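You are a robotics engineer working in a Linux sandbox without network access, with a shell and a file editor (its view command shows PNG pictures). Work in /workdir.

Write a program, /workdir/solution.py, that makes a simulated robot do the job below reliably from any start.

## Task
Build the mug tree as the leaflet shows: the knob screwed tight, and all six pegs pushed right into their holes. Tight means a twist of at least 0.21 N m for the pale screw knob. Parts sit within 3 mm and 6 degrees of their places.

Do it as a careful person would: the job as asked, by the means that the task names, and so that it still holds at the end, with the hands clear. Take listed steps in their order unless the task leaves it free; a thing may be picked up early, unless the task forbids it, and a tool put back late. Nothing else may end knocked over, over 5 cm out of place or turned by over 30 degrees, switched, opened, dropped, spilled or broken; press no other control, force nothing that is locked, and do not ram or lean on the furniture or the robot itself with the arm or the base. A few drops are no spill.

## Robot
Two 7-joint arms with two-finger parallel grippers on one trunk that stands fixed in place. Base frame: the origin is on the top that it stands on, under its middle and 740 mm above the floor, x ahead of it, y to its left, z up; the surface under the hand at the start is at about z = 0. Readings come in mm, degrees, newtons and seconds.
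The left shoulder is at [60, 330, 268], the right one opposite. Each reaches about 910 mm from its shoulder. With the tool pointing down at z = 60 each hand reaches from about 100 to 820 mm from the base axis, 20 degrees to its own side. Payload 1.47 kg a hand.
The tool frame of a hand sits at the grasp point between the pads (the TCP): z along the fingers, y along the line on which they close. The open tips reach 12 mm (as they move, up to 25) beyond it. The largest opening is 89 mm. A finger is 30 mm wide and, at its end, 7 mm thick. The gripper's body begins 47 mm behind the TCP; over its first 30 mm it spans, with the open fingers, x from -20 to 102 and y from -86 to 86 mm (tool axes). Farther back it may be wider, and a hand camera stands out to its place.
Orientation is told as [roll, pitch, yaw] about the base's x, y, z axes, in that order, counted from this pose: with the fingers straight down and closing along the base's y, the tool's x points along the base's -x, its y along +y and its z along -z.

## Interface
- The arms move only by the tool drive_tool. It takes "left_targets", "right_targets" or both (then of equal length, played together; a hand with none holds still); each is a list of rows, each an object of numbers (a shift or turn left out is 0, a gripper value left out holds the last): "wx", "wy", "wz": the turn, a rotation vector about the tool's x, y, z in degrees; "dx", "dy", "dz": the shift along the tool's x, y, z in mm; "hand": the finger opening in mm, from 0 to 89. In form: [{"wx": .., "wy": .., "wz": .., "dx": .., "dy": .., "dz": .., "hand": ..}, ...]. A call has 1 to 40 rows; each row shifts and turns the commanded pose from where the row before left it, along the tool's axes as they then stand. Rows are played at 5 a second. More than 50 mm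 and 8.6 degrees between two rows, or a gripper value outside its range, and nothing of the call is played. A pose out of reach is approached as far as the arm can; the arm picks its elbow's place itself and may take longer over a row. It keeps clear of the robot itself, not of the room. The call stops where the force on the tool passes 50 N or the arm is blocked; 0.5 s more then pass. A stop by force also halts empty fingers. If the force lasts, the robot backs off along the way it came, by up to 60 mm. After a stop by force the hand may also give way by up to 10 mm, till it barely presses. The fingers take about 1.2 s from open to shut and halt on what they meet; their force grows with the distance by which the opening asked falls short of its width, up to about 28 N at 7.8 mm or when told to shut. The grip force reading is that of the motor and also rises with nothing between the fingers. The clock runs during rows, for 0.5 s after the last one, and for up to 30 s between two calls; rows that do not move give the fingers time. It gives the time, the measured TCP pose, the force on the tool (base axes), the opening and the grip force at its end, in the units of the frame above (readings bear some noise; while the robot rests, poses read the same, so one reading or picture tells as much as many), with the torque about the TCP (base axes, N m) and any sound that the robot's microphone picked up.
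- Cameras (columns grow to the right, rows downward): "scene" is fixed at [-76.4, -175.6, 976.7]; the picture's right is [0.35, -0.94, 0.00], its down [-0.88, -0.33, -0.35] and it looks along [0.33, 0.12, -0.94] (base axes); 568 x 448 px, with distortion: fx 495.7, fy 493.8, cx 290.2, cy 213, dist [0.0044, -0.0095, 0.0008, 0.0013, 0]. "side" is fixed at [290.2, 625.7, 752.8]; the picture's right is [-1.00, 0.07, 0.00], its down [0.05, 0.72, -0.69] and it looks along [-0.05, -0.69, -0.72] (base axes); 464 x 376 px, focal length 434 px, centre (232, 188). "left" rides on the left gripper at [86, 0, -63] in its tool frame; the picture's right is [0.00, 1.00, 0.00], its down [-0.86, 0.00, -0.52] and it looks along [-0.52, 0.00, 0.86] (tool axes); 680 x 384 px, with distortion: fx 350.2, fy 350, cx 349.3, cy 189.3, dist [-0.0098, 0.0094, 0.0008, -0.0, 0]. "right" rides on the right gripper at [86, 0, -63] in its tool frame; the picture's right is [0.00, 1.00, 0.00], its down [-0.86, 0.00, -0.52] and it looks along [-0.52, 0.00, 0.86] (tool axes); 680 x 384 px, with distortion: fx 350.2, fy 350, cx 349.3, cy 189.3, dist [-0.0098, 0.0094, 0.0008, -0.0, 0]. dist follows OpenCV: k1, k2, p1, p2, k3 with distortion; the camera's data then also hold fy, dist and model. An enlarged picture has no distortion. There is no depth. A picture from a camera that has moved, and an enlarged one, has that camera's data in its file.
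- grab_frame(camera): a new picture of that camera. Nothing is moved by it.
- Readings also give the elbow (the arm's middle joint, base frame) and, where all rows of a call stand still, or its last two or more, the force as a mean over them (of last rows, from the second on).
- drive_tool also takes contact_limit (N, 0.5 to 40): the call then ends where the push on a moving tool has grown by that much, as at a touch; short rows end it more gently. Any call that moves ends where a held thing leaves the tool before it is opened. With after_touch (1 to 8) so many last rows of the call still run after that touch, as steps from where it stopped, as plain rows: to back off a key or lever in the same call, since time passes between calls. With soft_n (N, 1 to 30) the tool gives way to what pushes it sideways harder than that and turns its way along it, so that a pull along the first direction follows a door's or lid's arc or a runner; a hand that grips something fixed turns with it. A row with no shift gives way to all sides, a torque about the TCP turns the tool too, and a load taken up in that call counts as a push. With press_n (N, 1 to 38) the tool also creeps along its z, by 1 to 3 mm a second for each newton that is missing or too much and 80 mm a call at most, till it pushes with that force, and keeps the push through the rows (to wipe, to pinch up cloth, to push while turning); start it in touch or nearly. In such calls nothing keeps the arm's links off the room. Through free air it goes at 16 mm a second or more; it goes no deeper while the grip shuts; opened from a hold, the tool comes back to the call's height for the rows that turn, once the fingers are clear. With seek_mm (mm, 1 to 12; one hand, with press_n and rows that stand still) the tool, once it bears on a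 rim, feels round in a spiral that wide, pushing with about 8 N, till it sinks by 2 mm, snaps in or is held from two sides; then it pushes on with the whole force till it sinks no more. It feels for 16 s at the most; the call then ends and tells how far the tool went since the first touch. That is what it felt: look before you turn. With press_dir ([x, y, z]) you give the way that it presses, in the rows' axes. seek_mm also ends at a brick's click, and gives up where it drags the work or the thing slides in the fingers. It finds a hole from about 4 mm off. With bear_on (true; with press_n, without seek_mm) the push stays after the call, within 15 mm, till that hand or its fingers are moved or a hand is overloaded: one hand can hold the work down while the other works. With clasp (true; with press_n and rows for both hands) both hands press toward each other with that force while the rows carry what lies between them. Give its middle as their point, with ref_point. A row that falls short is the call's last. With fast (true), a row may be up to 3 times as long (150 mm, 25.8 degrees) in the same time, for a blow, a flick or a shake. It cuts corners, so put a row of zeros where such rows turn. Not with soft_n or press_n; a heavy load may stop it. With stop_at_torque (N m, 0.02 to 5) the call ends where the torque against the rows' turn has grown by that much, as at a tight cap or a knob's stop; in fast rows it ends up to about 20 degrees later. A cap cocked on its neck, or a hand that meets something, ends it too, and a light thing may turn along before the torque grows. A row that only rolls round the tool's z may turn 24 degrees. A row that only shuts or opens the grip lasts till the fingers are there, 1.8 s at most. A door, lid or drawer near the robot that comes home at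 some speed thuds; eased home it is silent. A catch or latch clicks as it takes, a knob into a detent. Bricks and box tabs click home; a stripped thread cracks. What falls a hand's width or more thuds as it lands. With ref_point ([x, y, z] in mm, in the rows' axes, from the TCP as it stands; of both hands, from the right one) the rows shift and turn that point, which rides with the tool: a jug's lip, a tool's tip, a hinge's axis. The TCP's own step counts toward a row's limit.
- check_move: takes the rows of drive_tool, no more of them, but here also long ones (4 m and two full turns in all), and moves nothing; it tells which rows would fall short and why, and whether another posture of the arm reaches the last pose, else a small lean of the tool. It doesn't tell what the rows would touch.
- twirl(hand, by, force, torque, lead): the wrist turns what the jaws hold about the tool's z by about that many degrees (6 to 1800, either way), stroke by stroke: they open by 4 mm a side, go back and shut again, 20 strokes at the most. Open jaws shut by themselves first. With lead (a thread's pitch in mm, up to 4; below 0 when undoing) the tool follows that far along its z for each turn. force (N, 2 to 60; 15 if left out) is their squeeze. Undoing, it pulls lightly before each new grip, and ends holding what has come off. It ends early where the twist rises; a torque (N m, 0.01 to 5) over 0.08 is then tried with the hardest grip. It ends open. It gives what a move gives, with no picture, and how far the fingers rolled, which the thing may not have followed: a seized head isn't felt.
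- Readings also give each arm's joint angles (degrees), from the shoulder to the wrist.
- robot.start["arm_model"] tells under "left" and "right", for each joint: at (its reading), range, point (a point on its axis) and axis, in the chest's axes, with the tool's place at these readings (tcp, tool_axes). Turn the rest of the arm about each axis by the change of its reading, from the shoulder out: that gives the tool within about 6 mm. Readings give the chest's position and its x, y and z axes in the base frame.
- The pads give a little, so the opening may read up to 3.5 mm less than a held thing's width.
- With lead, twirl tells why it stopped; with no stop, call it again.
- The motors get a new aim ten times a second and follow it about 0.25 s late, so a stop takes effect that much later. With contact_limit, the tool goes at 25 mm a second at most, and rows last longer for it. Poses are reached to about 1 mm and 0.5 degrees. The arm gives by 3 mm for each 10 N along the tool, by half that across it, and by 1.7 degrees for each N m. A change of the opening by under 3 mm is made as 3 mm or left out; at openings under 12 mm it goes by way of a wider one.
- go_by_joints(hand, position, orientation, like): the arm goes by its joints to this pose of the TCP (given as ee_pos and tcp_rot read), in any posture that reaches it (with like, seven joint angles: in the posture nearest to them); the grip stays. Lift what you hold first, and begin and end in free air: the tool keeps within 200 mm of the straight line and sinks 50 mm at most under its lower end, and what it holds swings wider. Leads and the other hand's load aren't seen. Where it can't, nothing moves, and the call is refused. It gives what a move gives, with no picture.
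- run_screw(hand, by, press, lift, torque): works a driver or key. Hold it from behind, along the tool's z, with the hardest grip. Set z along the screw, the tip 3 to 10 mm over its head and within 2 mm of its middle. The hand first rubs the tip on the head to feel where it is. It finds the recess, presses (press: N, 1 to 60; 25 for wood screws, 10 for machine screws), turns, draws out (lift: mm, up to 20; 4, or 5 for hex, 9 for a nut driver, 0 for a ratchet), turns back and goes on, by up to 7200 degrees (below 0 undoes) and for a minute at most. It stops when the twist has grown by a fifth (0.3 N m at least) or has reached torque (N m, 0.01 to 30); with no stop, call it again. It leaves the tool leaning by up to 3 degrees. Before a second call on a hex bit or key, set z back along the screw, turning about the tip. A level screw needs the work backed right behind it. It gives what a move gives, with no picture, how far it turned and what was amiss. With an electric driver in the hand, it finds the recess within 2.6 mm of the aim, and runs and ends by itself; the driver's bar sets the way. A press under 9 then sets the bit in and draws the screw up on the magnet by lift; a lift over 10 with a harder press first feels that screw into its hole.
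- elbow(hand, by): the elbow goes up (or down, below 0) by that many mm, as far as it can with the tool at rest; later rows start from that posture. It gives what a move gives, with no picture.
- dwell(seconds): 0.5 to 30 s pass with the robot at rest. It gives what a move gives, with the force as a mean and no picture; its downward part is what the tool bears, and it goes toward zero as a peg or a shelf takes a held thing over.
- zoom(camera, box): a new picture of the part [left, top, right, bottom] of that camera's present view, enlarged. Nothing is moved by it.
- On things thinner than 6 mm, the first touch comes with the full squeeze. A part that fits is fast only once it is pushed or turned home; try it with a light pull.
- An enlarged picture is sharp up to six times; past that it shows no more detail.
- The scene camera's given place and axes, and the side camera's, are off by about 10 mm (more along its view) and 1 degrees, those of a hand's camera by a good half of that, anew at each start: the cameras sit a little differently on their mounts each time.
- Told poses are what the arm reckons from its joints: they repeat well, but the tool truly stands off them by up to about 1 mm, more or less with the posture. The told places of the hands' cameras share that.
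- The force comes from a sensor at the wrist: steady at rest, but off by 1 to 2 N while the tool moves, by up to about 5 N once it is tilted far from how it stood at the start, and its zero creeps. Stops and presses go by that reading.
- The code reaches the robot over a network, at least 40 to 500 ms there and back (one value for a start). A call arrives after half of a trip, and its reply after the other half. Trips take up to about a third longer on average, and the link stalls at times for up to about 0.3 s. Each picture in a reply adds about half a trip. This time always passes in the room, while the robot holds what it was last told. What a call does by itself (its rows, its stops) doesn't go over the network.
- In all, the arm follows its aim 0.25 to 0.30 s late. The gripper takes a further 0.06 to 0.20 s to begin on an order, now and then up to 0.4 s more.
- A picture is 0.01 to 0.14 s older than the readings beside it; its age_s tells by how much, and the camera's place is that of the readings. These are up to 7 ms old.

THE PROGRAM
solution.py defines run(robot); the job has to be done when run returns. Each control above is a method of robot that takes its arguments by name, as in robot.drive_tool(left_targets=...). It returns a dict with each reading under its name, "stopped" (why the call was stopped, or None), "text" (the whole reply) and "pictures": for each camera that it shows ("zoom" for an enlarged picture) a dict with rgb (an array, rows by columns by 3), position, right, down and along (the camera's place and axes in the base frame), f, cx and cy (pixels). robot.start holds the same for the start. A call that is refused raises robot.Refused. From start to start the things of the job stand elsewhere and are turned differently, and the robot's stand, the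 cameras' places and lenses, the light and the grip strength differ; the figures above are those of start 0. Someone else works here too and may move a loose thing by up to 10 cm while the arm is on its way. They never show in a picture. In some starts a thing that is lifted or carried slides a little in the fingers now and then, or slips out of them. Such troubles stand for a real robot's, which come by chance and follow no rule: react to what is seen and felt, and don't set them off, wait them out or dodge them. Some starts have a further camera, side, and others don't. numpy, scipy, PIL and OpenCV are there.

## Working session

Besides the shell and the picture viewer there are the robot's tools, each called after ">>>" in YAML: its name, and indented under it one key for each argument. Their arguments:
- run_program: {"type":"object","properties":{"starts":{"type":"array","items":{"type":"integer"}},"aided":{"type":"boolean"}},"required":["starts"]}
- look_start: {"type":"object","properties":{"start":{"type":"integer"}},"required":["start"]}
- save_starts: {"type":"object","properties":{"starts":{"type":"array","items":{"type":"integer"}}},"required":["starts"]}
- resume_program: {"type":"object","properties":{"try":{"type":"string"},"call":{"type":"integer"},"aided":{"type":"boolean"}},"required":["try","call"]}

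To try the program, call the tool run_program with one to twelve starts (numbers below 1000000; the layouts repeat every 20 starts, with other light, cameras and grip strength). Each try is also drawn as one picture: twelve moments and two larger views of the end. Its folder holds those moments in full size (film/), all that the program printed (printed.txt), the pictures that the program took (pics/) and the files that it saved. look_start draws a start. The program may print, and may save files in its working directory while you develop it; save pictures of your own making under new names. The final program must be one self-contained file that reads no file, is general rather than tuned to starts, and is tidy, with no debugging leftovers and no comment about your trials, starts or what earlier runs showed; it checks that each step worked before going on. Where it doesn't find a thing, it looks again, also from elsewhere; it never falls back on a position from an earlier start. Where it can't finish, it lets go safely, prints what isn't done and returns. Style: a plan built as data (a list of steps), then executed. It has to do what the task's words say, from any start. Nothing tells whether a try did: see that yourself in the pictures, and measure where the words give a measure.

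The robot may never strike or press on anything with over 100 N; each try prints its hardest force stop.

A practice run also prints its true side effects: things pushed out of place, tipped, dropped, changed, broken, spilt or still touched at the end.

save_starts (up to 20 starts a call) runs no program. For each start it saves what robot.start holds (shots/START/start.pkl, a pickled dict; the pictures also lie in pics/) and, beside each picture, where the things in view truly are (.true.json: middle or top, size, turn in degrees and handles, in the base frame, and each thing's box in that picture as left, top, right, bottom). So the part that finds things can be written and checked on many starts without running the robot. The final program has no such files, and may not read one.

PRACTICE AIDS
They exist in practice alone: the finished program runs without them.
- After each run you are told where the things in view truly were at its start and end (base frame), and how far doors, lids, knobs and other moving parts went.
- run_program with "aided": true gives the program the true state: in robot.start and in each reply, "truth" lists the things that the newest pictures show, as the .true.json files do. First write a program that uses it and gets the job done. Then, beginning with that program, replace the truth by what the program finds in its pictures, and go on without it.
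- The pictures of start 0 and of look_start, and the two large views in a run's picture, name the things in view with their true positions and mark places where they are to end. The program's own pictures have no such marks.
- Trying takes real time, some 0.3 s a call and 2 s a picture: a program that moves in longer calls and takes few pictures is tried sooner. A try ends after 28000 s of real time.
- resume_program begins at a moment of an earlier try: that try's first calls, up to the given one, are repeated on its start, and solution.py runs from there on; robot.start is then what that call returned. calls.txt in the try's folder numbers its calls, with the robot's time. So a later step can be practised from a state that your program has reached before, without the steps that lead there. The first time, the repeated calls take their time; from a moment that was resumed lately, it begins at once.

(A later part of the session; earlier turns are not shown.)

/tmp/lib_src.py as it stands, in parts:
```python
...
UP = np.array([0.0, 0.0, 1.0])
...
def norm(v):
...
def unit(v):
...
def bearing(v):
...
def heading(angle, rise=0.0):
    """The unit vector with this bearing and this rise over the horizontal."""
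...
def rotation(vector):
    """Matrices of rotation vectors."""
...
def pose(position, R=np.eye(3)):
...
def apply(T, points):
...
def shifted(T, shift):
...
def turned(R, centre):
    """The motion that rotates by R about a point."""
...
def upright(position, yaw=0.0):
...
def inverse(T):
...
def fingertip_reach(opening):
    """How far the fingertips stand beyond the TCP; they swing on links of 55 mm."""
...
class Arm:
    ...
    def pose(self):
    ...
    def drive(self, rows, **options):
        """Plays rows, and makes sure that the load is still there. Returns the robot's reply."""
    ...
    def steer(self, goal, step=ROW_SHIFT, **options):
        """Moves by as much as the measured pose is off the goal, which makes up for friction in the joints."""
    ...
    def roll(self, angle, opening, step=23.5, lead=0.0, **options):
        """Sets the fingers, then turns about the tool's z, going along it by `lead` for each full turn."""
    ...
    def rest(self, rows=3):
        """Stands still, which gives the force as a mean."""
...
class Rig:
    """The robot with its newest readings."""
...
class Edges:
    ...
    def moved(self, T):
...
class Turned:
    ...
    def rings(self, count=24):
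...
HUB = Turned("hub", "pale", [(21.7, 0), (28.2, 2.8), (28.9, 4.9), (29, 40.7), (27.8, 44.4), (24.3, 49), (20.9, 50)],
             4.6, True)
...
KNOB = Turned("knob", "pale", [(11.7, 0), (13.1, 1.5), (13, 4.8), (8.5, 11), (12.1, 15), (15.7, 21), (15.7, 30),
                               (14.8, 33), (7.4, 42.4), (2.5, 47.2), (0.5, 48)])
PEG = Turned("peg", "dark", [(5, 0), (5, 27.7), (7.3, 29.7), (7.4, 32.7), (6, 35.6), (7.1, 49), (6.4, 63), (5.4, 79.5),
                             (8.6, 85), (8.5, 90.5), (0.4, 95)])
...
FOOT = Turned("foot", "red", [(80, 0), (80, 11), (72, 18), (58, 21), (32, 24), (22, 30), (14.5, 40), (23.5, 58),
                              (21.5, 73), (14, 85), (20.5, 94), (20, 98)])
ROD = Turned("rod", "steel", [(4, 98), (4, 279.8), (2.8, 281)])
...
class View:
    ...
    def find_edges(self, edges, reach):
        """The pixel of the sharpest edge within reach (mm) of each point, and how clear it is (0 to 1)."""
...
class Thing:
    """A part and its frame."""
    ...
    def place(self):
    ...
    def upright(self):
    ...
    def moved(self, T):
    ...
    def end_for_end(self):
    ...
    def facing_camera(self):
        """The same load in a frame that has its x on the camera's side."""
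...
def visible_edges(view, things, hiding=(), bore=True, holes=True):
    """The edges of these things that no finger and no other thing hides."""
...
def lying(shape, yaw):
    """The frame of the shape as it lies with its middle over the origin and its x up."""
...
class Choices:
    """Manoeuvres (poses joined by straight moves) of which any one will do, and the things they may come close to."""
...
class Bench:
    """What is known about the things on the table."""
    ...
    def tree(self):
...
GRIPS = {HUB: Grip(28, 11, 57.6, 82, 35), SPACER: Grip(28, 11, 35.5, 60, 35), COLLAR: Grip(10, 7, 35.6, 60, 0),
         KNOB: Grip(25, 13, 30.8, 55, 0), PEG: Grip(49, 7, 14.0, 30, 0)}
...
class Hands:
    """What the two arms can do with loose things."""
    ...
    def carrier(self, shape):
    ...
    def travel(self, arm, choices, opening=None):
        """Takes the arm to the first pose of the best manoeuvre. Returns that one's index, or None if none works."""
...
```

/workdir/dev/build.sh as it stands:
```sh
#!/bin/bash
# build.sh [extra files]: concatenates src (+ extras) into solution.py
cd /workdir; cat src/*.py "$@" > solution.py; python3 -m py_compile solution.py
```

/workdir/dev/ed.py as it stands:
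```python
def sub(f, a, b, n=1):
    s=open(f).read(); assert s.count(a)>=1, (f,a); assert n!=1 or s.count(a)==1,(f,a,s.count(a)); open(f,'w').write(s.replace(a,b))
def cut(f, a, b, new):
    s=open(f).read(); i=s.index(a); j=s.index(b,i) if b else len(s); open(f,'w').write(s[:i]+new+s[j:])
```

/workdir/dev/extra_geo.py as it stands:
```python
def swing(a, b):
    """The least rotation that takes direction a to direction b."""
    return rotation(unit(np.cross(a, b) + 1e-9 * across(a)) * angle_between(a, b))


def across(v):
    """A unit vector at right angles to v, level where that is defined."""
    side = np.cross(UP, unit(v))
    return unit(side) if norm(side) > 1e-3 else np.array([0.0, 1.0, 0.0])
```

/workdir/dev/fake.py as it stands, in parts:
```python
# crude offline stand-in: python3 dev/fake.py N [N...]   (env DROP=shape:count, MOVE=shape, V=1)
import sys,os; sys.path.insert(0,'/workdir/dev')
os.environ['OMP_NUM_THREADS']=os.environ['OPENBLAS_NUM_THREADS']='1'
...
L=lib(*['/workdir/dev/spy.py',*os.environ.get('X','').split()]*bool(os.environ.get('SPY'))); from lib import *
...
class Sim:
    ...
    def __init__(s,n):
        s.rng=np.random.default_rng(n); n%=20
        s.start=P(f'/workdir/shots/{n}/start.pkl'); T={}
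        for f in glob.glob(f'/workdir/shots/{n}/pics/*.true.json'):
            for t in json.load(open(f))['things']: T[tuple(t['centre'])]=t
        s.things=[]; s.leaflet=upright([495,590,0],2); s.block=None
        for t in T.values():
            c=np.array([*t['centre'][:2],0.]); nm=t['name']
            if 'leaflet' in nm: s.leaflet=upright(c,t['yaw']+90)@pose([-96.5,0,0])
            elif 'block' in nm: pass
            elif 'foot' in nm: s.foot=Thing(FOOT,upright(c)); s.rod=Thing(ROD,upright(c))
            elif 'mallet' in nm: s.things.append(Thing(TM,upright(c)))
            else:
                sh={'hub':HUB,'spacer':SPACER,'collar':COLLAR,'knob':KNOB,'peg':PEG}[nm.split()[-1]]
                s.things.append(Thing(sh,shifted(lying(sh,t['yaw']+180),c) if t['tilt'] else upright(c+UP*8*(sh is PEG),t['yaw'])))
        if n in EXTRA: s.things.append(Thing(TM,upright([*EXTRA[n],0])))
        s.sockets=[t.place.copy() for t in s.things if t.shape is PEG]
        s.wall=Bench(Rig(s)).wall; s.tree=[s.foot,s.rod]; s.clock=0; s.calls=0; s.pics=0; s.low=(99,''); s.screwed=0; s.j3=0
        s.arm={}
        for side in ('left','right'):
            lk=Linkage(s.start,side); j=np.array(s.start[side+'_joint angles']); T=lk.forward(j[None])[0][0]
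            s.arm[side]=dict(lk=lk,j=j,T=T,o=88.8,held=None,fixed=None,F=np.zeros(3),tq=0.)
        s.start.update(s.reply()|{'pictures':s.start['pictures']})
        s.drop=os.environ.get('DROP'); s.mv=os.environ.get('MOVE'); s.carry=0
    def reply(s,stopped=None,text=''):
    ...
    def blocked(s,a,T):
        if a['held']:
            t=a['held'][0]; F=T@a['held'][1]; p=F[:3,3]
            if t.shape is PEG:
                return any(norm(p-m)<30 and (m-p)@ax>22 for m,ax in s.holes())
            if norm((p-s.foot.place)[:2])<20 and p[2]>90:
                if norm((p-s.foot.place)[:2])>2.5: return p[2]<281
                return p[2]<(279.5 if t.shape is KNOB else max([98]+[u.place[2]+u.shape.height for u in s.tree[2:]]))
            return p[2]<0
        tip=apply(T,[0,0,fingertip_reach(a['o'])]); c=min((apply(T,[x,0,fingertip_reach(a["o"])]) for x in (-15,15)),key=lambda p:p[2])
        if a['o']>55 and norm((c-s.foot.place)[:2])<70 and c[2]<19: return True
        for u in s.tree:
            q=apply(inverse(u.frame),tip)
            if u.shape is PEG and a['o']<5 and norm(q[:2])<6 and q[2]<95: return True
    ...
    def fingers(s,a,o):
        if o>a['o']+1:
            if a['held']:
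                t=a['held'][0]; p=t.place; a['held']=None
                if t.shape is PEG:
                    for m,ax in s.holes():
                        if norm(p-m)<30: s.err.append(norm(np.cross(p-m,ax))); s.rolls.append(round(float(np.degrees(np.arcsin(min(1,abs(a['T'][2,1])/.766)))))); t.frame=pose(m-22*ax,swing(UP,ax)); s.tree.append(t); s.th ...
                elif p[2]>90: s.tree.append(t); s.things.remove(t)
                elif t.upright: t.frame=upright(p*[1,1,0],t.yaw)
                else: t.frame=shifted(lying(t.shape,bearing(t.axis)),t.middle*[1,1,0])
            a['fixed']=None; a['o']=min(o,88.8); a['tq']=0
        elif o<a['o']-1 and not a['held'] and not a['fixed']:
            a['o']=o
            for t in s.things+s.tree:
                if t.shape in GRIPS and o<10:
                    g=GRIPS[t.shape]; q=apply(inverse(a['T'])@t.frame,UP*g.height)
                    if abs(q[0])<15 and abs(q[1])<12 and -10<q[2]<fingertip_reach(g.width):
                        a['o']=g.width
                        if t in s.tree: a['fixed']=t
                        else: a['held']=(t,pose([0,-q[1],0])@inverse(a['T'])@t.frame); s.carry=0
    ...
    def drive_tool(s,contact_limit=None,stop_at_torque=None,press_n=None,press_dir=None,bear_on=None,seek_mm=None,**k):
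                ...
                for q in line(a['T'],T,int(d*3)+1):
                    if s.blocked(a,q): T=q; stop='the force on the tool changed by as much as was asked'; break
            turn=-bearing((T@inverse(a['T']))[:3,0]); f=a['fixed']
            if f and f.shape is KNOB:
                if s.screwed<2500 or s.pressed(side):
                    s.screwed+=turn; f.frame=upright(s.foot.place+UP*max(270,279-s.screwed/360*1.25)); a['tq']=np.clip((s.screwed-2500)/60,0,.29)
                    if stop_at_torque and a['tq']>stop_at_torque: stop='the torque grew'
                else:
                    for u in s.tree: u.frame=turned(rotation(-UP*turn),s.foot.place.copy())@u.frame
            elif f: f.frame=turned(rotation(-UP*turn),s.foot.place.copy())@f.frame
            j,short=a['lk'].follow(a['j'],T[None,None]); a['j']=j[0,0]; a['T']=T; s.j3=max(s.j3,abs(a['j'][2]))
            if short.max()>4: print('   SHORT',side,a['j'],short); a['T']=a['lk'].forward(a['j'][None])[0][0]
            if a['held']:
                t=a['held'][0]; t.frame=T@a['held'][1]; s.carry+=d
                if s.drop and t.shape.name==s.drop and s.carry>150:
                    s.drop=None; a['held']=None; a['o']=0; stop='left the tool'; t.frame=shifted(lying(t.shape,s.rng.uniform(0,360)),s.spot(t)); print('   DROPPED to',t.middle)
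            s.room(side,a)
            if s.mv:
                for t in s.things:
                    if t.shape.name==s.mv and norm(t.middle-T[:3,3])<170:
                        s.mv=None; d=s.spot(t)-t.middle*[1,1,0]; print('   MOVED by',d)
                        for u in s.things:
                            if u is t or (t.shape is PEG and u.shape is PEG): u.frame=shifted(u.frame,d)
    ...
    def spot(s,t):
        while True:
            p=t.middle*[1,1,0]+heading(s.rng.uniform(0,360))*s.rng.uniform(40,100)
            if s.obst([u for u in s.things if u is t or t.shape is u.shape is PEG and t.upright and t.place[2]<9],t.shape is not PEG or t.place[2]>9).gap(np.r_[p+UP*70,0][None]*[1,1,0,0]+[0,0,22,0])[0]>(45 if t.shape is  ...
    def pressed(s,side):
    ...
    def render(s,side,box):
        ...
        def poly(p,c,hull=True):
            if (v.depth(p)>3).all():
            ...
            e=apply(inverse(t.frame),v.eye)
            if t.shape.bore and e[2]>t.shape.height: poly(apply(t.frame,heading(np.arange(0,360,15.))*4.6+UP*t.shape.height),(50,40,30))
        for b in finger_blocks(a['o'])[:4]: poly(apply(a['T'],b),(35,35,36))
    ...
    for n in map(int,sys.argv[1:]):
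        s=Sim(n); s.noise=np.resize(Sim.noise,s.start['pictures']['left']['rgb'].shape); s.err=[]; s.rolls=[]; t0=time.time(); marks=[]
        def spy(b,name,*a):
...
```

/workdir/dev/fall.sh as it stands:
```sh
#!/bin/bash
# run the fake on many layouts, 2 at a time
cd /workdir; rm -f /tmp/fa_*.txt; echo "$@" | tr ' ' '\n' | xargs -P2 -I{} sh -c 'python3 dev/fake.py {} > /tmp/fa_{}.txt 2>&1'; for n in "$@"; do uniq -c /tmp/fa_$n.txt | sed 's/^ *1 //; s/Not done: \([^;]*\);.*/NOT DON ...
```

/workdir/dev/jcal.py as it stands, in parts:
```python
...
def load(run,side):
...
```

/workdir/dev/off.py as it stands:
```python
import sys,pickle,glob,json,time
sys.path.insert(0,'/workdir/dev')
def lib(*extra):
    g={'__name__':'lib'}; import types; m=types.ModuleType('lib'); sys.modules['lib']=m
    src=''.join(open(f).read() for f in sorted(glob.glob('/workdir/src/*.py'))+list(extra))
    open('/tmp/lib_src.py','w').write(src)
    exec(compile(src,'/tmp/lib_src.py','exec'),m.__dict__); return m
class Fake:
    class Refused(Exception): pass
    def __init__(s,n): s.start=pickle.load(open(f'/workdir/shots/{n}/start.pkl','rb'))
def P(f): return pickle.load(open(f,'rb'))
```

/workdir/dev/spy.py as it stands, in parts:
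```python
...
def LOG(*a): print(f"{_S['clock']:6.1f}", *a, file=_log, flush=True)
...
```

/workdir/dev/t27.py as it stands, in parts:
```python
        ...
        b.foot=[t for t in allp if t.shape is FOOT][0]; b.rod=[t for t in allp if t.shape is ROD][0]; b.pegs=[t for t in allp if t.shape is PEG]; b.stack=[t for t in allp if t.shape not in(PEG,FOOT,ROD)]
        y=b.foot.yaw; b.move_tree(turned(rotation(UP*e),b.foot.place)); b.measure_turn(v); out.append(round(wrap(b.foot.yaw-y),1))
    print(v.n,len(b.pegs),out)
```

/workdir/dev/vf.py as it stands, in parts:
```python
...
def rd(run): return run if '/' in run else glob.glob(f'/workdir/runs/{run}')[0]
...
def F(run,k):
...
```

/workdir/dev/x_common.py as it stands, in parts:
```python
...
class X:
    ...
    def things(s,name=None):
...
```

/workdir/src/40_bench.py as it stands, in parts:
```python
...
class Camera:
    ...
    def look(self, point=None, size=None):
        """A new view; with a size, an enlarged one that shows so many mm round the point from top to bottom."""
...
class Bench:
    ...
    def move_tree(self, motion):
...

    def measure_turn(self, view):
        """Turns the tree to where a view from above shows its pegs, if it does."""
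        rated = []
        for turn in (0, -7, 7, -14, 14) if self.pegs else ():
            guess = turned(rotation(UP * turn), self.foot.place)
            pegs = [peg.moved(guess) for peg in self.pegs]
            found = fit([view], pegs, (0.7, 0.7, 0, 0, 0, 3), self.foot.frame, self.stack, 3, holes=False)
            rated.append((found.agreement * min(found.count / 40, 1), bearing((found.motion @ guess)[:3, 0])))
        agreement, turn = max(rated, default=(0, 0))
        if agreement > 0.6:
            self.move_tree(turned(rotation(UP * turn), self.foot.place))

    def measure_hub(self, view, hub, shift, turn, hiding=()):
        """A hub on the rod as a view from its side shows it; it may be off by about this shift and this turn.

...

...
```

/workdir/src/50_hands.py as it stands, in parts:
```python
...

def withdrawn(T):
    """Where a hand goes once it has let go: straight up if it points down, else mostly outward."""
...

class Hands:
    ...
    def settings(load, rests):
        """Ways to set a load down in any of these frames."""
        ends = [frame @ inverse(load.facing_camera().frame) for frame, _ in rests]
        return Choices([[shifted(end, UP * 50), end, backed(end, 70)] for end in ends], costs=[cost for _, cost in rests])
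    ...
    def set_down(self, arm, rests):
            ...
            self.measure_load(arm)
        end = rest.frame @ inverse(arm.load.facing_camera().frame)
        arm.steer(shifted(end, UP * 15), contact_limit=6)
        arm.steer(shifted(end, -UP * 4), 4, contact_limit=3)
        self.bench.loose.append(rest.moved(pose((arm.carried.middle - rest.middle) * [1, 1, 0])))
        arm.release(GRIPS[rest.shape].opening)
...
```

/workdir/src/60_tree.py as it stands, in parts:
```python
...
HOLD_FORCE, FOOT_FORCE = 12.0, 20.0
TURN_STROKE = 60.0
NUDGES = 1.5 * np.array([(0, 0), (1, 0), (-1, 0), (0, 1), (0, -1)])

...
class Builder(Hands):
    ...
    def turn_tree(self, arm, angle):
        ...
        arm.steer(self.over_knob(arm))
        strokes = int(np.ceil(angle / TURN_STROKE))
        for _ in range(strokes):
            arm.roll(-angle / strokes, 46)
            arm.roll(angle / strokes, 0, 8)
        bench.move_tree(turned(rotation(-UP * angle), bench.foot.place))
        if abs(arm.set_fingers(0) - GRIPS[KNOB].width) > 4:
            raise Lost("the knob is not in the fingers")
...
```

View /workdir/dev/m.png

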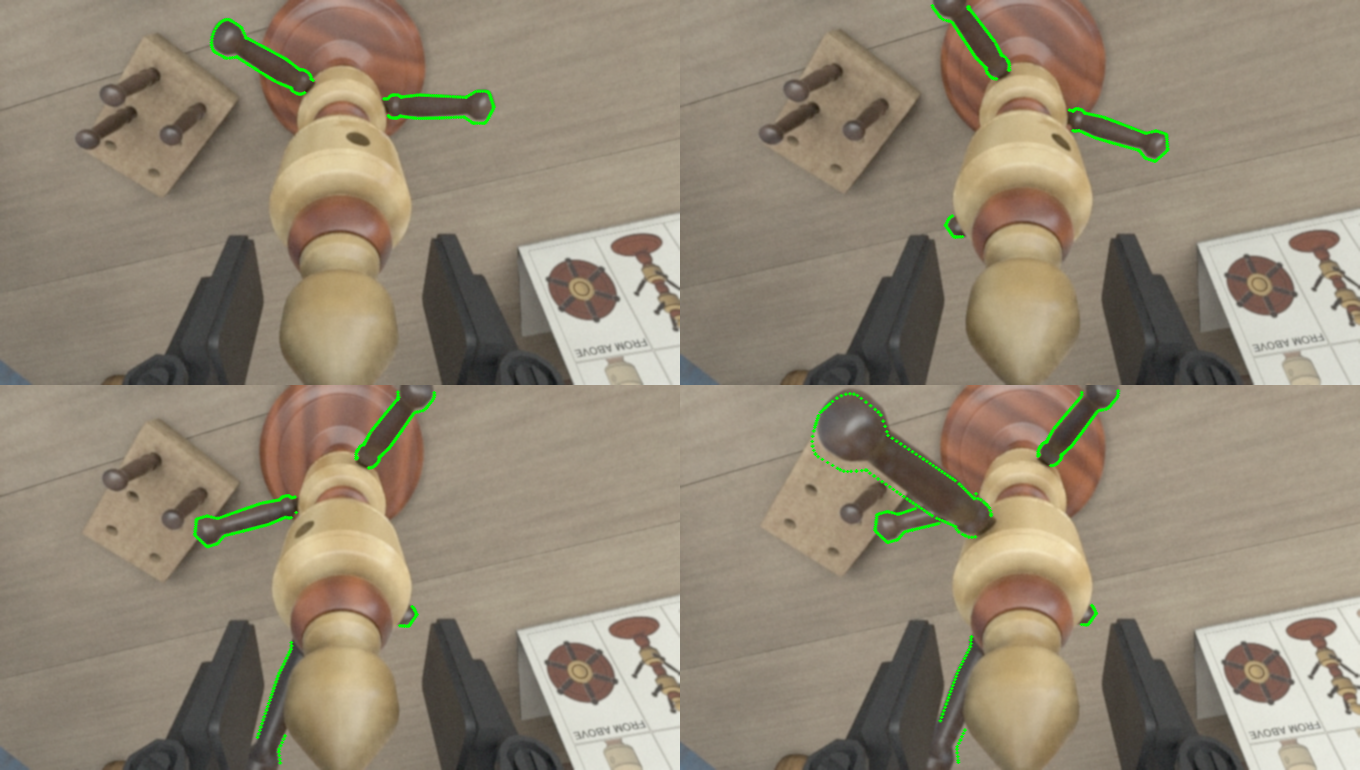

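```bash
cd /workdir; cat > /tmp/e4.py <<'EOF'
import sys; sys.path.insert(0,'dev')
from ed import *
cut('src/40_bench.py','    def measure_turn(','    def measure_hub(self','''    def measure_turn(self, view):
        """Turns the tree to where a view from above shows its pegs, if it does."""
        def clearness(motion):
            edges = visible_edges(view, [peg.moved(motion) for peg in self.pegs], self.stack)
            return view.find_edges(edges, 1.5)[1].mean() if len(edges.points) > 30 else 0.0

        best = max((turned(rotation(UP * turn), self.foot.place) for turn in range(-20, 21, 2)), key=clearness)
        if clearness(best) > 0.65:
            self.move_tree(best)

''')
sub('src/60_tree.py','''        strokes = int(np.ceil(angle / TURN_STROKE))
        for _ in range(strokes):
            arm.roll(-angle / strokes, 46)
            arm.roll(angle / strokes, 0, 8)
        bench.move_tree(turned(rotation(-UP * angle), bench.foot.place))
''','''        strokes = int(np.ceil(angle / TURN_FOLLOWED / TURN_STROKE))
        for _ in range(strokes):
            arm.roll(-angle / TURN_FOLLOWED / strokes, 46)
            arm.roll(angle / TURN_FOLLOWED / strokes, 0, 8)
        bench.move_tree(turned(rotation(-UP * angle), bench.foot.place))
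        if strokes and bench.pegs:
            bench.measure_turn(self.cameras[arm].look())
''')
sub('src/60_tree.py','''TURN_STROKE = 60.0
''','''TURN_STROKE, TURN_FOLLOWED = 60.0, 0.88  # the pads creep on the knob, so the tree follows only this share of a stroke
''')
EOF
python3 /tmp/e4.py; sed -i 's/out.append(round(wrap(b.foot.yaw-y),1))/out.append(round(float(wrap(b.foot.yaw-y)),1))/' dev/t27.py; time python3 dev/t27.py 020_start44; cat > /tmp/t.py <<'EOF'
import sys,re; sys.path.insert(0,'/workdir/dev')
from vf import *
run=rd('020_start44')
for line in open(run+'/log.txt'):
    m=re.search(r"fit#(\d+) turn_tree>over_knob>measure_tree v\[(\d+)\]",line)
    if not m: continue
    f=F(run,int(m.group(1))); v=f['views'][0]; allp=[t.moved(f['motion']) for t in f['things']+f['hiding']]
    pegs=[t for t in allp if t.shape is PEG]; st=[t for t in allp if t.shape not in(PEG,FOOT,ROD)]
    if not pegs: continue
    o=[]
    for t in range(-20,21,2):
        e=visible_edges(v,[p.moved(turned(rotation(UP*t),st[0].place)) for p in pegs],st); o.append(int(100*v.find_edges(e,1.5)[1].mean()) if len(e.points) else 0)
    print(v.n,o)
EOF
python3 /tmp/t.py
```

```text
38 0 [0.0, -10.0, 5.0, 16.0]
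46 1 [2.0, 2.0, 1.0, 2.0]
54 2 [0.0, 0.0, 1.0, 0.0]
59 2 [0.0, 0.0, 1.0, 0.0]
69 3 [0.0, 0.0, 1.0, 0.0]
77 4 [0.0, 0.0, 1.0, 0.0]
82 4 [0.0, 0.0, -1.0, 0.0]
88 5 [0.0, 0.0, -1.0, 0.0]
97 5 [18.0, -10.0, 17.0, 18.0]
102 5 [0.0, 0.0, 1.0, 0.0]
46 [7, 7, 5, 3, 10, 17, 23, 22, 23, 15, 78, 84, 34, 36, 42, 20, 39, 19, 8, 2, 0]
54 [32, 40, 45, 40, 47, 40, 30, 42, 37, 37, 96, 50, 39, 42, 47, 42, 46, 36, 28, 31, 38]
59 [24, 31, 36, 35, 40, 40, 40, 38, 37, 54, 89, 60, 43, 44, 49, 46, 41, 30, 27, 30, 31]
69 [15, 21, 28, 25, 35, 36, 40, 39, 31, 40, 92, 61, 43, 47, 47, 43, 41, 32, 31, 29, 24]
77 [27, 36, 37, 33, 42, 45, 52, 50, 40, 47, 97, 44, 43, 47, 40, 40, 32, 30, 25, 23, 21]
82 [39, 43, 46, 50, 52, 51, 50, 52, 46, 67, 90, 51, 40, 42, 43, 42, 36, 30, 23, 21, 18]
88 [36, 42, 39, 44, 46, 48, 52, 50, 45, 80, 85, 41, 45, 41, 41, 39, 34, 27, 26, 21, 25]
97 [25, 28, 30, 30, 31, 31, 29, 28, 33, 36, 33, 39, 42, 46, 46, 44, 48, 50, 66, 87, 47]
102 [34, 31, 36, 40, 45, 46, 47, 45, 48, 62, 91, 67, 48, 46, 48, 49, 47, 40, 38, 37, 35]
real	0m30.948s
user	0m31.059s
sys	0m0.071s
```

```bash
cd /workdir; cat > /tmp/e5.py <<'EOF'
import sys; sys.path.insert(0,'dev')
from ed import *
f='dev/fake.py'
sub(f,"""                elif t.upright: t.frame=upright(p*[1,1,0],t.yaw)
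                else: t.frame=shifted(lying(t.shape,bearing(t.axis)),t.middle*[1,1,0])""","""                elif t.upside_down: t.frame=Thing(t.shape,upright(p*[1,1,0],t.yaw)).end_for_end().frame
                elif t.upright: t.frame=upright(p*[1,1,0],t.yaw)
                else: t.frame=shifted(lying(t.shape,bearing(t.axis)),t.middle*[1,1,0])@upright(0,s.rng.uniform(0,360))""")
sub(f,"elif p[2]>90: s.tree.append(t); s.things.remove(t)","""elif p[2]>90:
                    if t.upside_down: print('   UPSIDE DOWN ON ROD')
                    if t.shape is not KNOB: t.frame=upright(s.foot.place+UP*max([98]+[u.place[2]+u.shape.height for u in s.tree[2:]]),t.yaw)
                    s.tree.append(t); s.things.remove(t)""")
sub(f,"for u in s.tree: u.frame=turned(rotation(-UP*turn),s.foot.place.copy())@u.frame","for u in s.tree: u.frame=turned(rotation(-UP*turn*.9),s.foot.place.copy())@u.frame")
sub(f,"""t.frame=shifted(lying(t.shape,s.rng.uniform(0,360)),s.spot(t)); print('   DROPPED to',t.middle)""","""y=s.rng.uniform(0,360); t.frame=shifted(Thing(t.shape,upright(0,y)).end_for_end().frame if os.environ.get('FLIP') else lying(t.shape,y)@upright(0,y*7),s.spot(t)); print('   DROPPED to',t.middle)
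                elif s.slide and t.shape.name==s.slide[0] and s.carry>float(s.slide[2]):
                    a['held']=(t,a['held'][1]@pose(-UP*float(s.slide[1]))); t.frame=T@a['held'][1]; s.slide=None; print('   SLID at',t.place)""")
sub(f,"s.drop=os.environ.get('DROP');","s.slide=os.environ.get('SLIDE') and os.environ['SLIDE'].split(':'); s.drop=os.environ.get('DROP');")
sub(f,"            return p[2]<0\n","            return apply(F,t.shape.rings().reshape(-1,3))[:,2].min()<0\n")
sub(f,"p=t.middle*[1,1,0]+heading(s.rng.uniform(0,360))*s.rng.uniform(40,100)","p=t.middle*[1,1,0]+heading(s.rng.uniform(0,360))*s.rng.uniform(40,float(os.environ.get('FAR',100)))")
sub(f,"and norm(p[:2]-[60,330])>110","and -40<p[0]<680 and abs(p[1])<560 and norm(p[:2]-[60,330])>110")
sub(f,"            if t.shape.bore and e[2]>t.shape.height: poly(apply(t.frame,heading(np.arange(0,360,15.))*4.6+UP*t.shape.height),(50,40,30))","            if t.shape.bore and (e[2]>t.shape.height or e[2]<0): poly(apply(t.frame,heading(np.arange(0,360,15.))*4.6+UP*t.shape.height*(e[2]>0)),(50,40,30))")
EOF
python3 /tmp/e5.py; dev/build.sh; (dev/fall.sh 0 1; SLIDE=hub:25:150 dev/fall.sh 1 2; DROP=hub FLIP=1 FAR=250 dev/fall.sh 13 3 5 6) 2>&1
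```

```text
== layout 0 
   [32, 71, 110, 159, 195, 296, 398, 447, 496, 544, 587, 636, 684, 695] calls 419 pics 95 gap (-1.7, 'right ball21 [444.  31.  66.] leaf t=219') j3 86 err 0.3 rolls [89, 90, 45, 90, 90, 90] cpu 98
== layout 1 
   [32, 70, 112, 150, 185, 227, 328, 375, 419, 466, 509, 556, 603, 612] calls 374 pics 87 gap (5.4, 'left ball8 [340.  76.   7.] table t=164') j3 74 err 0.2 rolls [90, 89, 88, 70, 88, 90] cpu 63
== layout 1 
   SLID at [389.9 203.  167.1]
   [32, 70, 111, 150, 184, 227, 330, 373, 418, 465, 507, 555, 602, 610] calls 374 pics 87 gap (5.4, 'left ball8 [340.  76.   7.] table t=164') j3 64 err 0.2 rolls [89, 90, 90, 88, 70, 90] cpu 68
== layout 2 
   SLID at [300.5 139.5 127.3]
   [30, 68, 106, 144, 179, 223, 324, 380, 434, 482, 526, 571, 619, 629] calls 377 pics 87 gap (5.4, 'left ball17 [405.  75.   7.] table t=158') j3 84 err 0.2 rolls [90, 89, 90, 89, 90, 90] cpu 67
== layout 13 
   DROPPED to [618.  120.4  25. ]
lower hub onto the rod: the hub slipped out of the fingers
upper hub onto the rod, its holes between the lower ones: the hub is the other way round
   by joints strays 200.04412718057966 [-131.4   52.3  146.   116.   -27.8  108.7  -73.4] [   1.2  -37.1  -13.3  118.3   -8.    98.1 -100.6]
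upper hub onto the rod, its holes between the lower ones: the hub's holes lie otherwise than it seemed
   [31, 112, 149, 277, 311, 357, 455, 505, 555, 610, 651, 704, 754, 765] calls 448 pics 105 gap (-25.8, 'right ball5 [ 479. -382.  596.] wall t=188') j3 146 err 0.2 rolls [90, 70, 70, 70, 89, 70] cpu 
== layout 3 
   DROPPED to [339.6 464.4  25. ]
lower hub onto the rod: the hub slipped out of the fingers
lower hub onto the rod: the hub is the other way round
upper hub onto the rod, its holes between the lower ones: the hub's holes lie otherwise than it seemed
   [30, 113, 153, 268, 304, 348, 449, 493, 541, 588, 631, 680, 725, 734] calls 444 pics 105 gap (5.5, 'right ball15 [193.  71.   7.] table t=284') j3 83 err 0.2 rolls [90, 90, 90, 90, 90, 90] cpu 119
== layout 5 
   DROPPED to [487.8 111.2  25. ]
lower hub onto the rod: the hub slipped out of the fingers
upper hub onto the rod, its holes between the lower ones: the hub is the other way round
upper hub onto the rod, its holes between the lower ones: the hub's holes lie otherwise than it seemed
   [32, 114, 151, 259, 329, 406, 512, 557, 600, 644, 688, 736, 784, 793] calls 470 pics 109 gap (5.0, 'right ball0 [210.  98.  50.] cyl t=285') j3 121 err 0.2 rolls [90, 89, 90, 90, 90, 88] cpu 117
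== layout 6 
   DROPPED to [  19.  -223.4   25. ]
lower hub onto the rod: the hub slipped out of the fingers
upper hub onto the rod, its holes between the lower ones: the hub is the other way round
   [28, 111, 149, 259, 294, 368, 467, 516, 564, 611, 652, 703, 750, 760] calls 449 pics 105 gap (5.5, 'right ball6 [ 491. -186.    7.] table t=274') j3 92 err 0.3 rolls [90, 90, 90, 70, 70, 70] cpu 11
```

```bash
cd /workdir; SPY=1 DROP=hub FLIP=1 FAR=250 python3 dev/fake.py 13 | tail -1; grep -v "fit#" /tmp/spy13/log.txt | awk '$1>=140 && $1<=215' | sed -E 's/ +/ /g; s/F\[[^]]*\] tw[-0-9.]+//' | cut -c1-200; grep STOCK /tmp/spy13/log.txt | sed 's/.*leaflet//'
```

```text
   [31, 112, 149, 277, 311, 357, 455, 505, 555, 610, 651, 704, 754, 765] calls 448 pics 105 gap (-25.8, 'right ball5 [ 479. -382.  596.] wall t=188') j3 146 err 0.2 rolls [90, 70, 70, 70, 89, 70] cpu 96
 145.3 l thread>sink>move n15 {'contact_limit': 8} p[ 304.4 179.3 185.4]  o35.5 J[ 7 -20 2 147 31 76 45] STOP the force on the tool changed by as much as was asked 
 146.6 l stack>release>set_fingers n1 p[ 304.4 179.3 185.4]  o60.0 J[ 7 -20 2 147 31 76 45] 
 148.6 l stack>move n6 p[ 372. 259.7 210.4]  o60.0 J[ 1 -9 -6 131 23 84 38] 
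 148.6 PIC 24 left stack>look 
 148.6 ===== upper hub onto the rod, its holes between the lower ones
 151.0 l grasp_options>park>travel n8 p[ 320.1 430.1 409.9]  o60.0 J[ -6 -36 -9 118 -5 98 31] 
 154.9 l take>go>travel n14 p[ 577.7 163.3 113. ]  o82.0 J[ 5 13 14 130 67 13 90] 
 154.9 PIC 25 left fetch>take>look 
 154.9 !!!!! Misjudged the hub is the other way round
 158.3 l grasp_options>park>travel n13 p[ 320.1 430.1 409.9]  o82.0 J[ -9 -36 -7 118 -4 97 74] 
 163.2 r take>go>travel n20 p[ 581.8 143.4 116.2]  o82.0 J[ 39 53 19 62 -43 68 -83] 
 163.2 PIC 26 right relocate>take>look 
 164.6 r take>steer>move n3 p[ 591.9 135.4 86.1]  o82.0 J[ 38 55 18 63 -44 65 -82] 
 167.5 r take>steer>move n3 {'contact_limit': 5} p[ 610.9 124.5 39.1]  o82.0 J[ 37 60 17 61 -45 61 -82] 
 168.9 r take>steer>move n3 {'contact_limit': 5} p[ 614.6 122.3 29.9]  o82.0 J[ 37 61 16 60 -45 60 -82] 
 168.9 PIC 27 right relocate>take>look 
 171.0 r relocate>take>set_fingers n1 p[ 614.6 122.3 29.9]  o57.6 J[ 37 61 16 60 -45 60 -82] 
 172.8 r relocate>take>move n5 p[ 614.6 122.2 59.9]  o57.6 J[ 37 59 17 61 -45 63 -84] 
 174.2 r relocate>take>move n3 p[ 614.6 122.2 119.9]  o57.6 J[ 36 54 18 59 -43 68 -87] 
 178.0 r set_down>go>travel n15 p[ 470.1 215.3 82.9]  o57.6 J[-10 76 68 110 10 -6 -90] 
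 178.0 PIC 28 right set_down>measure_load>look 
 180.2 r set_down>steer>move n3 {'contact_limit': 6} p[ 470. 215. 47.7]  o57.6 J[ -9 81 67 108 8 -7 -93] 
 181.8 r set_down>steer>move n5 {'contact_limit': 3} p[ 470. 215.1 32.6]  o57.6 J[ -9 83 67 107 7 -7 -94] STOP the force on the tool changed by as much as was asked 
 183.1 r set_down>release>set_fingers n1 p[ 470. 215.1 32.6]  o82.0 J[ -9 83 67 107 7 -7 -94] 
 184.5 r relocate>set_down>move n3 p[ 469.9 151.6 62.1]  o82.0 J[-21 78 69 119 7 -5 -94] 
 189.9 r grasp_options>park>travel n23 p[ 319.7 -430.2 409.5]  o82.0 J[-131 52 146 116 -28 109 -73] 
 189.9 !!!!! Trouble go_by_joints was refused: 
 194.7 l take>go>travel n10 p[ 470.1 266.8 123. ]  o82.0 J[ 4 0 -6 137 34 49 64] 
 194.7 PIC 29 left relocate>take>look 
 196.1 l take>steer>move n3 p[ 469.9 253.1 93.2]  o82.0 J[ 6 4 -5 138 38 44 62] 
 199.0 l take>steer>move n3 {'contact_limit': 5} p[ 470.1 231.1 46. ]  o82.0 J[ 7 11 -2 139 46 37 57] 
 200.2 l take>steer>move n2 {'contact_limit': 5} p[ 470. 227. 37.]  o82.0 J[ 7 13 -1 138 47 35 56] 
 200.2 PIC 30 left relocate>take>look 
 202.3 l relocate>take>set_fingers n1 p[ 470. 227. 37.]  o57.6 J[ 7 13 -1 138 47 35 56] 
 204.1 l relocate>take>move n5 p[ 470. 227. 67.]  o57.6 J[ 8 8 -2 139 43 39 60] 
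 205.5 l relocate>take>move n3 p[ 470. 227. 127.]  o57.6 J[ 8 0 -4 138 35 47 69] 
 209.3 l set_down>go>travel n15 p[463. -84.1 82. ]  o57.6 J[ 64 42 3 98 -70 76 139] 
 209.3 PIC 31 left set_down>measure_load>look 
 211.5 l set_down>steer>move n3 {'contact_limit': 6} p[463.1 -84. 46.8]  o57.6 J[ 64 46 2 97 -71 75 142] 
 213.1 l set_down>steer>move n5 {'contact_limit': 3} p[463.1 -84. 32. ]  o57.6 J[ 64 48 2 96 -71 75 143] STOP the force on the tool changed by as much as was asked 
 214.4 l set_down>release>set_fingers n1 p[463.1 -84. 32. ]  o82.0 J[ 64 48 2 96 -71 75 143] 
 (array([ 695.,  165.]), np.float64(-33.0)) wall (array([ 1. , -0.2,  0. ]), np.float64(945.0))
 (array([ 695.,  165.]), np.float64(-33.0)) wall (array([ 1. , -0.2,  0. ]), np.float64(945.0))
```

```bash
cd /workdir; grep STOCK runs/020_start53/log.txt | sed 's/.*leaflet//'; python3 - <<'EOF'
import sys; sys.path.insert(0,'/workdir/dev')
from off import *
lib(); from lib import *
for n in (13,14): print(Bench(Rig(Fake(n))).wall)
EOF
(DROP=spacer FAR=200 dev/fall.sh 0 7; DROP=collar FAR=200 dev/fall.sh 2 14; DROP=peg FAR=150 dev/fall.sh 4 8) 2>&1
```

```text
 (array([ 695.,  160.]), np.float64(-31.999999999999993)) wall (array([ 0.7, -0.7,  0. ]), np.float64(655.0))
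 (array([ 695.,  165.]), np.float64(-33.0)) wall (array([ 0.7, -0.7,  0. ]), np.float64(655.0))
(array([ 0.69465837, -0.7193398 ,  0.        ]), np.float64(655.0))
(array([ 0.66913061, -0.74314483,  0.        ]), np.float64(660.0))
== layout 0 
   DROPPED to [303.9 231.5  18. ]
long spacer onto the rod: the spacer slipped out of the fingers
   [32, 71, 175, 226, 266, 372, 473, 525, 574, 625, 668, 715, 759, 769] calls 460 pics 106 gap (-3.7, 'right ball28 [-76. -93. 501.] cyl t=364') j3 118 err 0.2 rolls [89, 90, 90, 70, 70, 45] cpu 95
== layout 7 
   DROPPED to [539.8 129.1  18. ]
long spacer onto the rod: the spacer slipped out of the fingers
   UPSIDE DOWN ON ROD
lower peg 1: the right arm finds no way
   [32, 72, 189, 239, 274, 325, 424, 478, 528, 580, 613, 660, 717, 730] calls 415 pics 98 gap (5.5, 'left ball8 [336. 496.   7.] table t=254') j3 104 err 0.2 rolls [89, 89, 90, 90, 70, 70] cpu 74
Still running in the background as job /tmp/bash_jobs.1000/195c5370b9fa (pid 8788).
```

```bash
cd /workdir; cat /tmp/bash_jobs.1000/195c5370b9fa/stdout | tail -22; cat > dev/sab.py <<'EOF'


# ======== dev saboteur: drops parts on purpose to practise the recovery
_drops = {'hub': [0], 'spacer': [0], 'collar': [0], 'knob': [0], 'peg': [0, 3]}; _seen = {}
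_fetch = Hands.fetch
def sab_fetch(self, shape, arms, onward):
    had = self.carrier(shape); arm = _fetch(self, shape, arms, onward)
    k = len(self.bench.pegs) if shape is PEG else len(self.bench.hubs) if shape is HUB else 0
    if not had and k in _drops[shape.name]:
        _drops[shape.name].remove(k); T = arm.aim
        tilt = 60 if shape is not PEG or k == 0 else 20
        goals = [shifted(T @ pose(0, rotation([0, s * tilt, 0])), d) for s in (-1, 1) for d in
                 ([0, 0, 0],) * (shape is not PEG) + (unit((self.bench.foot.place - T[:3, 3]) * [1, 1, 0]) * 80, [-90, 0, 0], [90, 0, 0])]
        LOG('SABOTAGE', shape.name, self.travel(arm, Choices([[g, g] for g in goals])))
        arm.drive([{'hand': float(GRIPS[shape].opening)}]); arm.drive([{'hand': 0.0}]); LOG('SABOTAGE failed')
    return arm
Hands.fetch = sab_fetch
EOF
python3 - <<'EOF'
import sys; sys.path.insert(0,'/workdir/dev')
from ed import *
sub('/workdir/dev/fake.py',"t0=time.time(); marks=[]","t0=time.time(); marks=[]; L.find_wall=lambda v:s.wall")
sub('/workdir/dev/fake.py',"print('   UPSIDE DOWN ON ROD')","print('   UPSIDE DOWN ON ROD',t.shape.name)")
EOF
```

```text
 (array([ 695.,  160.]), np.float64(-31.999999999999993)) wall (array([ 0.7, -0.7,  0. ]), np.float64(655.0))
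 (array([ 695.,  165.]), np.float64(-33.0)) wall (array([ 0.7, -0.7,  0. ]), np.float64(655.0))
(array([ 0.69465837, -0.7193398 ,  0.        ]), np.float64(655.0))
(array([ 0.66913061, -0.74314483,  0.        ]), np.float64(660.0))
== layout 0 
   DROPPED to [303.9 231.5  18. ]
long spacer onto the rod: the spacer slipped out of the fingers
   [32, 71, 175, 226, 266, 372, 473, 525, 574, 625, 668, 715, 759, 769] calls 460 pics 106 gap (-3.7, 'right ball28 [-76. -93. 501.] cyl t=364') j3 118 err 0.2 rolls [89, 90, 90, 70, 70, 45] cpu 95
== layout 7 
   DROPPED to [539.8 129.1  18. ]
long spacer onto the rod: the spacer slipped out of the fingers
   UPSIDE DOWN ON ROD
lower peg 1: the right arm finds no way
   [32, 72, 189, 239, 274, 325, 424, 478, 528, 580, 613, 660, 717, 730] calls 415 pics 98 gap (5.5, 'left ball8 [336. 496.   7.] table t=254') j3 104 err 0.2 rolls [89, 89, 90, 90, 70, 70] cpu 74
```

```bash
cd /workdir; cat /tmp/bash_jobs.1000/195c5370b9fa/stdout | tail -n +14; ps aux | grep fake.py | head; cat /tmp/fa_*.txt
```

```text
   [32, 72, 189, 239, 274, 325, 424, 478, 528, 580, 613, 660, 717, 730] calls 415 pics 98 gap (5.5, 'left ball8 [336. 496.   7.] table t=254') j3 104 err 0.2 rolls [89, 89, 90, 90, 70, 70] cpu 74
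agent     8819  0.0  0.0   3660  2408 ?        S    08:59   0:00 xargs -P2 -I{} sh -c python3 dev/fake.py {} > /tmp/fa_{}.txt 2>&1
agent     8820  0.0  0.1   5260  4100 ?        S    08:59   0:00 sh -c python3 dev/fake.py 2 > /tmp/fa_2.txt 2>&1
agent     8821  0.0  0.1   5260  4188 ?        S    08:59   0:00 sh -c python3 dev/fake.py 14 > /tmp/fa_14.txt 2>&1
agent     9037  0.0  0.0   4320  2644 ?        S    09:11   0:00 grep fake.py
```

```bash
cd /workdir; kill -- -$(cat /tmp/bash_jobs.1000/195c5370b9fa/pid); sleep 1; SPY=1 DROP=collar FAR=200 timeout 200 python3 dev/fake.py 2; grep -v "fit#" /tmp/spy2/log.txt | awk '$1>=150' | sed -E 's/ +/ /g; s/F\[[^]]*\] tw[-0-9.]+//' | cut -c1-200 | grep -v "PIC\|survey\|views_from" | tail -50
```

```text
 377.9 r take>steer>move n3 {'contact_limit': 5} p[ 469.9 -119.9 34.1]  o60.0 J[ 22 18 5 131 -3 32 -121] 
 379.7 r relocate>take>set_fingers n1 p[ 469.9 -119.9 34.1]  o35.6 J[ 22 18 5 131 -3 32 -121] 
 381.5 r relocate>take>move n5 p[ 469.9 -119.9 64.1]  o35.6 J[ 22 13 5 130 -2 36 -121] 
 382.9 r relocate>take>move n3 p[ 469.9 -119.8 124.1]  o35.6 J[ 22 6 5 128 -1 46 -122] 
 384.5 r set_down>go>travel n4 p[390. -59.9 84. ]  o35.6 J[ 29 5 11 137 -2 38 -109] 
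 386.7 r set_down>steer>move n3 {'contact_limit': 6} p[389.8 -60. 49.2]  o35.6 J[ 29 11 10 138 -3 32 -108] 
 388.3 r set_down>steer>move n5 {'contact_limit': 3} p[389.9 -59.9 34. ]  o35.6 J[ 29 13 10 138 -4 29 -107] STOP the force on the tool changed by as much as was asked 
 389.6 r set_down>release>set_fingers n1 p[389.9 -59.9 34. ]  o60.0 J[ 29 13 10 138 -4 29 -107] 
 391.0 r relocate>set_down>move n3 p[389.9 -60. 104. ]  o60.0 J[ 28 3 11 136 -1 41 -110] 
 394.6 r grasp_options>park>travel n14 p[ 319.9 -430. 410. ]  o60.0 J[ -1 -37 -12 118 -7 98 -102] 
 398.0 r take>go>travel n13 p[390. -60. 129.1]  o60.0 J[ 28 0 11 135 0 45 -111] 
 399.4 r take>steer>move n3 p[390. -60. 96.1]  o60.0 J[ 28 4 11 137 -1 40 -110] 
 402.3 r take>steer>move n3 {'contact_limit': 5} p[389.9 -59.9 44. ]  o60.0 J[ 29 11 10 138 -4 31 -108] 
 403.5 r take>steer>move n2 {'contact_limit': 5} p[389.9 -59.9 34.1]  o60.0 J[ 29 13 10 138 -5 29 -107] 
 405.3 r relocate>take>set_fingers n1 p[389.9 -59.9 34.1]  o35.6 J[ 29 13 10 138 -5 29 -107] 
 407.1 r relocate>take>move n5 p[389.9 -59.9 64.1]  o35.6 J[ 28 8 11 138 -3 34 -109] 
 408.5 r relocate>take>move n3 p[389.9 -59.9 124.1]  o35.6 J[ 28 0 11 135 0 45 -111] 
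 410.1 r set_down>go>travel n4 p[ 469.9 -120.1 84.1]  o35.6 J[ 21 11 6 130 -2 39 -122] 
 412.3 r set_down>steer>move n3 {'contact_limit': 6} p[ 469.9 -119.9 49.2]  o35.6 J[ 22 15 5 131 -3 34 -121] 
 413.9 r set_down>steer>move n5 {'contact_limit': 3} p[ 469.9 -120. 33.9]  o35.6 J[ 22 18 5 131 -3 32 -121] STOP the force on the tool changed by as much as was asked 
 415.2 r set_down>release>set_fingers n1 p[ 469.9 -120. 33.9]  o60.0 J[ 22 18 5 131 -3 32 -121] 
 416.6 r relocate>set_down>move n3 p[ 469.9 -120.1 103.9]  o60.0 J[ 21 8 6 129 -1 43 -122] 
 419.8 r grasp_options>park>travel n12 p[ 320.5 -430. 410.2]  o60.0 J[ -4 -36 -10 118 -6 98 -103] 
 423.0 r take>go>travel n12 p[ 470.1 -120. 129.1]  o60.0 J[ 22 6 6 127 -1 47 -122] 
 424.4 r take>steer>move n3 p[ 470. -119.9 96.1]  o60.0 J[ 22 9 6 129 -1 41 -121] 
 427.3 r take>steer>move n3 {'contact_limit': 5} p[ 470. -120. 44.1]  o60.0 J[ 22 16 5 131 -3 33 -121] 
 428.7 r take>steer>move n3 {'contact_limit': 5} p[ 470. -119.9 34.1]  o60.0 J[ 22 18 5 131 -3 32 -120] 
 430.5 r relocate>take>set_fingers n1 p[ 470. -119.9 34.1]  o35.6 J[ 22 18 5 131 -3 32 -120] 
 432.3 r relocate>take>move n5 p[ 470. -119.9 64.1]  o35.6 J[ 22 13 5 130 -2 36 -121] 
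 433.7 r relocate>take>move n3 p[ 470. -119.9 124.1]  o35.6 J[ 21 6 6 128 -1 46 -122] 
 435.3 r set_down>go>travel n4 p[389.9 -60.2 84.2]  o35.6 J[ 28 5 11 138 -1 37 -109] 
 437.5 r set_down>steer>move n3 {'contact_limit': 6} p[389.8 -60.1 49.2]  o35.6 J[ 28 10 11 139 -3 31 -108] 
 439.1 r set_down>steer>move n5 {'contact_limit': 3} p[389.7 -60.1 33.9]  o35.6 J[ 29 13 10 139 -4 28 -107] STOP the force on the tool changed by as much as was asked 
 440.4 r set_down>release>set_fingers n1 p[389.7 -60.1 33.9]  o60.0 J[ 29 13 10 139 -4 28 -107] 
 441.8 r relocate>set_down>move n3 p[389.4 -60.8 103.9]  o60.0 J[ 28 2 12 137 0 40 -110] 
 441.8 !!!!! Trouble the collar cannot be taken as it must be
 445.4 r grasp_options>park>travel n14 p[ 319.7 -429.5 410.4]  o60.0 J[ -2 -37 -12 118 -7 98 -102] 
 448.8 r take>go>travel n13 p[389.9 -59.9 129.1]  o60.0 J[ 27 0 12 135 0 45 -111] 
 450.2 r take>steer>move n3 p[389.8 -59.8 96.1]  o60.0 J[ 27 4 12 137 -1 40 -110] 
 453.1 r take>steer>move n3 {'contact_limit': 5} p[389.8 -59.9 44.1]  o60.0 J[ 28 11 11 138 -4 31 -108] 
 454.5 r take>steer>move n3 {'contact_limit': 5} p[389.8 -59.9 34.1]  o60.0 J[ 28 13 11 138 -5 29 -107] 
 456.3 r relocate>take>set_fingers n1 p[389.8 -59.9 34.1]  o35.6 J[ 28 13 11 138 -5 29 -107] 
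 458.1 r relocate>take>move n5 p[389.8 -59.9 64.1]  o35.6 J[ 28 8 12 138 -3 34 -108] 
 459.5 r relocate>take>move n3 p[389.7 -59.8 124.1]  o35.6 J[ 27 0 12 135 0 45 -111] 
 461.1 r set_down>go>travel n4 p[ 469.9 -119.9 84.2]  o35.6 J[ 21 11 6 130 -2 40 -121] 
 463.3 r set_down>steer>move n3 {'contact_limit': 6} p[ 469.8 -120. 49.2]  o35.6 J[ 21 15 6 131 -3 34 -121] 
 464.9 r set_down>steer>move n5 {'contact_limit': 3} p[ 469.9 -119.9 33.9]  o35.6 J[ 21 18 6 131 -3 32 -120] STOP the force on the tool changed by as much as was asked 
 466.2 r set_down>release>set_fingers n1 p[ 469.9 -119.9 33.9]  o60.0 J[ 21 18 6 131 -3 32 -120] 
 467.6 r relocate>set_down>move n3 p[ 469.8 -119.9 103.9]  o60.0 J[ 20 9 7 129 -1 43 -122] 
 470.8 r grasp_options>park>travel n12 p[ 319.8 -430.1 409.9]  o60.0 J[ -5 -36 -10 118 -6 98 -103] 
```

```bash
cd /workdir; cat > /tmp/e6.py <<'EOF'
import sys; sys.path.insert(0,'dev')
from ed import *
sub('src/50_hands.py','''def withdrawn(T):''','''def setting_down(load, rest):
    """The tool's pose that puts a load in this frame, or as little above it as keeps the fingers off the table."""
    T = rest @ inverse(load.facing_camera().frame)
    corners = apply(T, [(x, 0, fingertip_reach(GRIPS[load.shape].width)) for x in (-15, 15)])
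    return shifted(T, UP * np.clip(3 - corners[:, 2].min(), 0, 12))


def withdrawn(T):''')
sub('src/50_hands.py','''[frame @ inverse(load.facing_camera().frame) for frame, _ in rests]''','''[setting_down(load, frame) for frame, _ in rests]''')
sub('src/50_hands.py','''end = rest.frame @ inverse(arm.load.facing_camera().frame)''','''end = setting_down(arm.load, rest.frame)''')
sub('src/50_hands.py','''arm.steer(shifted(end, -UP * 4), 4, contact_limit=3)
        self.bench.loose''','''arm.steer(shifted(end, -UP * 3), 4, contact_limit=3)
        self.bench.loose''')
sub('dev/fall.sh',"sh -c 'python3","sh -c 'timeout 280 python3")
sub('dev/fake.py',"import sys,os; sys","import sys,os; sys.stdout.reconfigure(line_buffering=True); sys")
EOF
python3 /tmp/e6.py; (DROP=collar FAR=200 dev/fall.sh 2 14; DROP=peg FAR=150 dev/fall.sh 4 8) 2>&1
```

```text
== layout 2 
   DROPPED to [376.8 230.5  18.3]
short collar onto the rod: the collar slipped out of the fingers
   [30, 68, 106, 144, 250, 293, 396, 454, 507, 554, 598, 643, 691, 706] calls 420 pics 98 gap (3.8, 'left ball6 [350.  49.   5.] table t=212') j3 116 err 0.1 rolls [90, 90, 90, 88, 89, 90] cpu 80
== layout 14 
   DROPPED to [400.6 -80.5  18.3]
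short collar onto the rod: the collar slipped out of the fingers
   UPSIDE DOWN ON ROD collar
   [28, 67, 107, 144, 251, 354, 452, 496, 545, 594, 639, 685, 735, 748] calls 444 pics 104 gap (-29.6, 'left ball28 [-108.   59.  376.] cyl t=371') j3 79 err 0.2 rolls [90, 89, 70, 70, 70, 90] cpu 100
== layout 4 
== layout 8 
```

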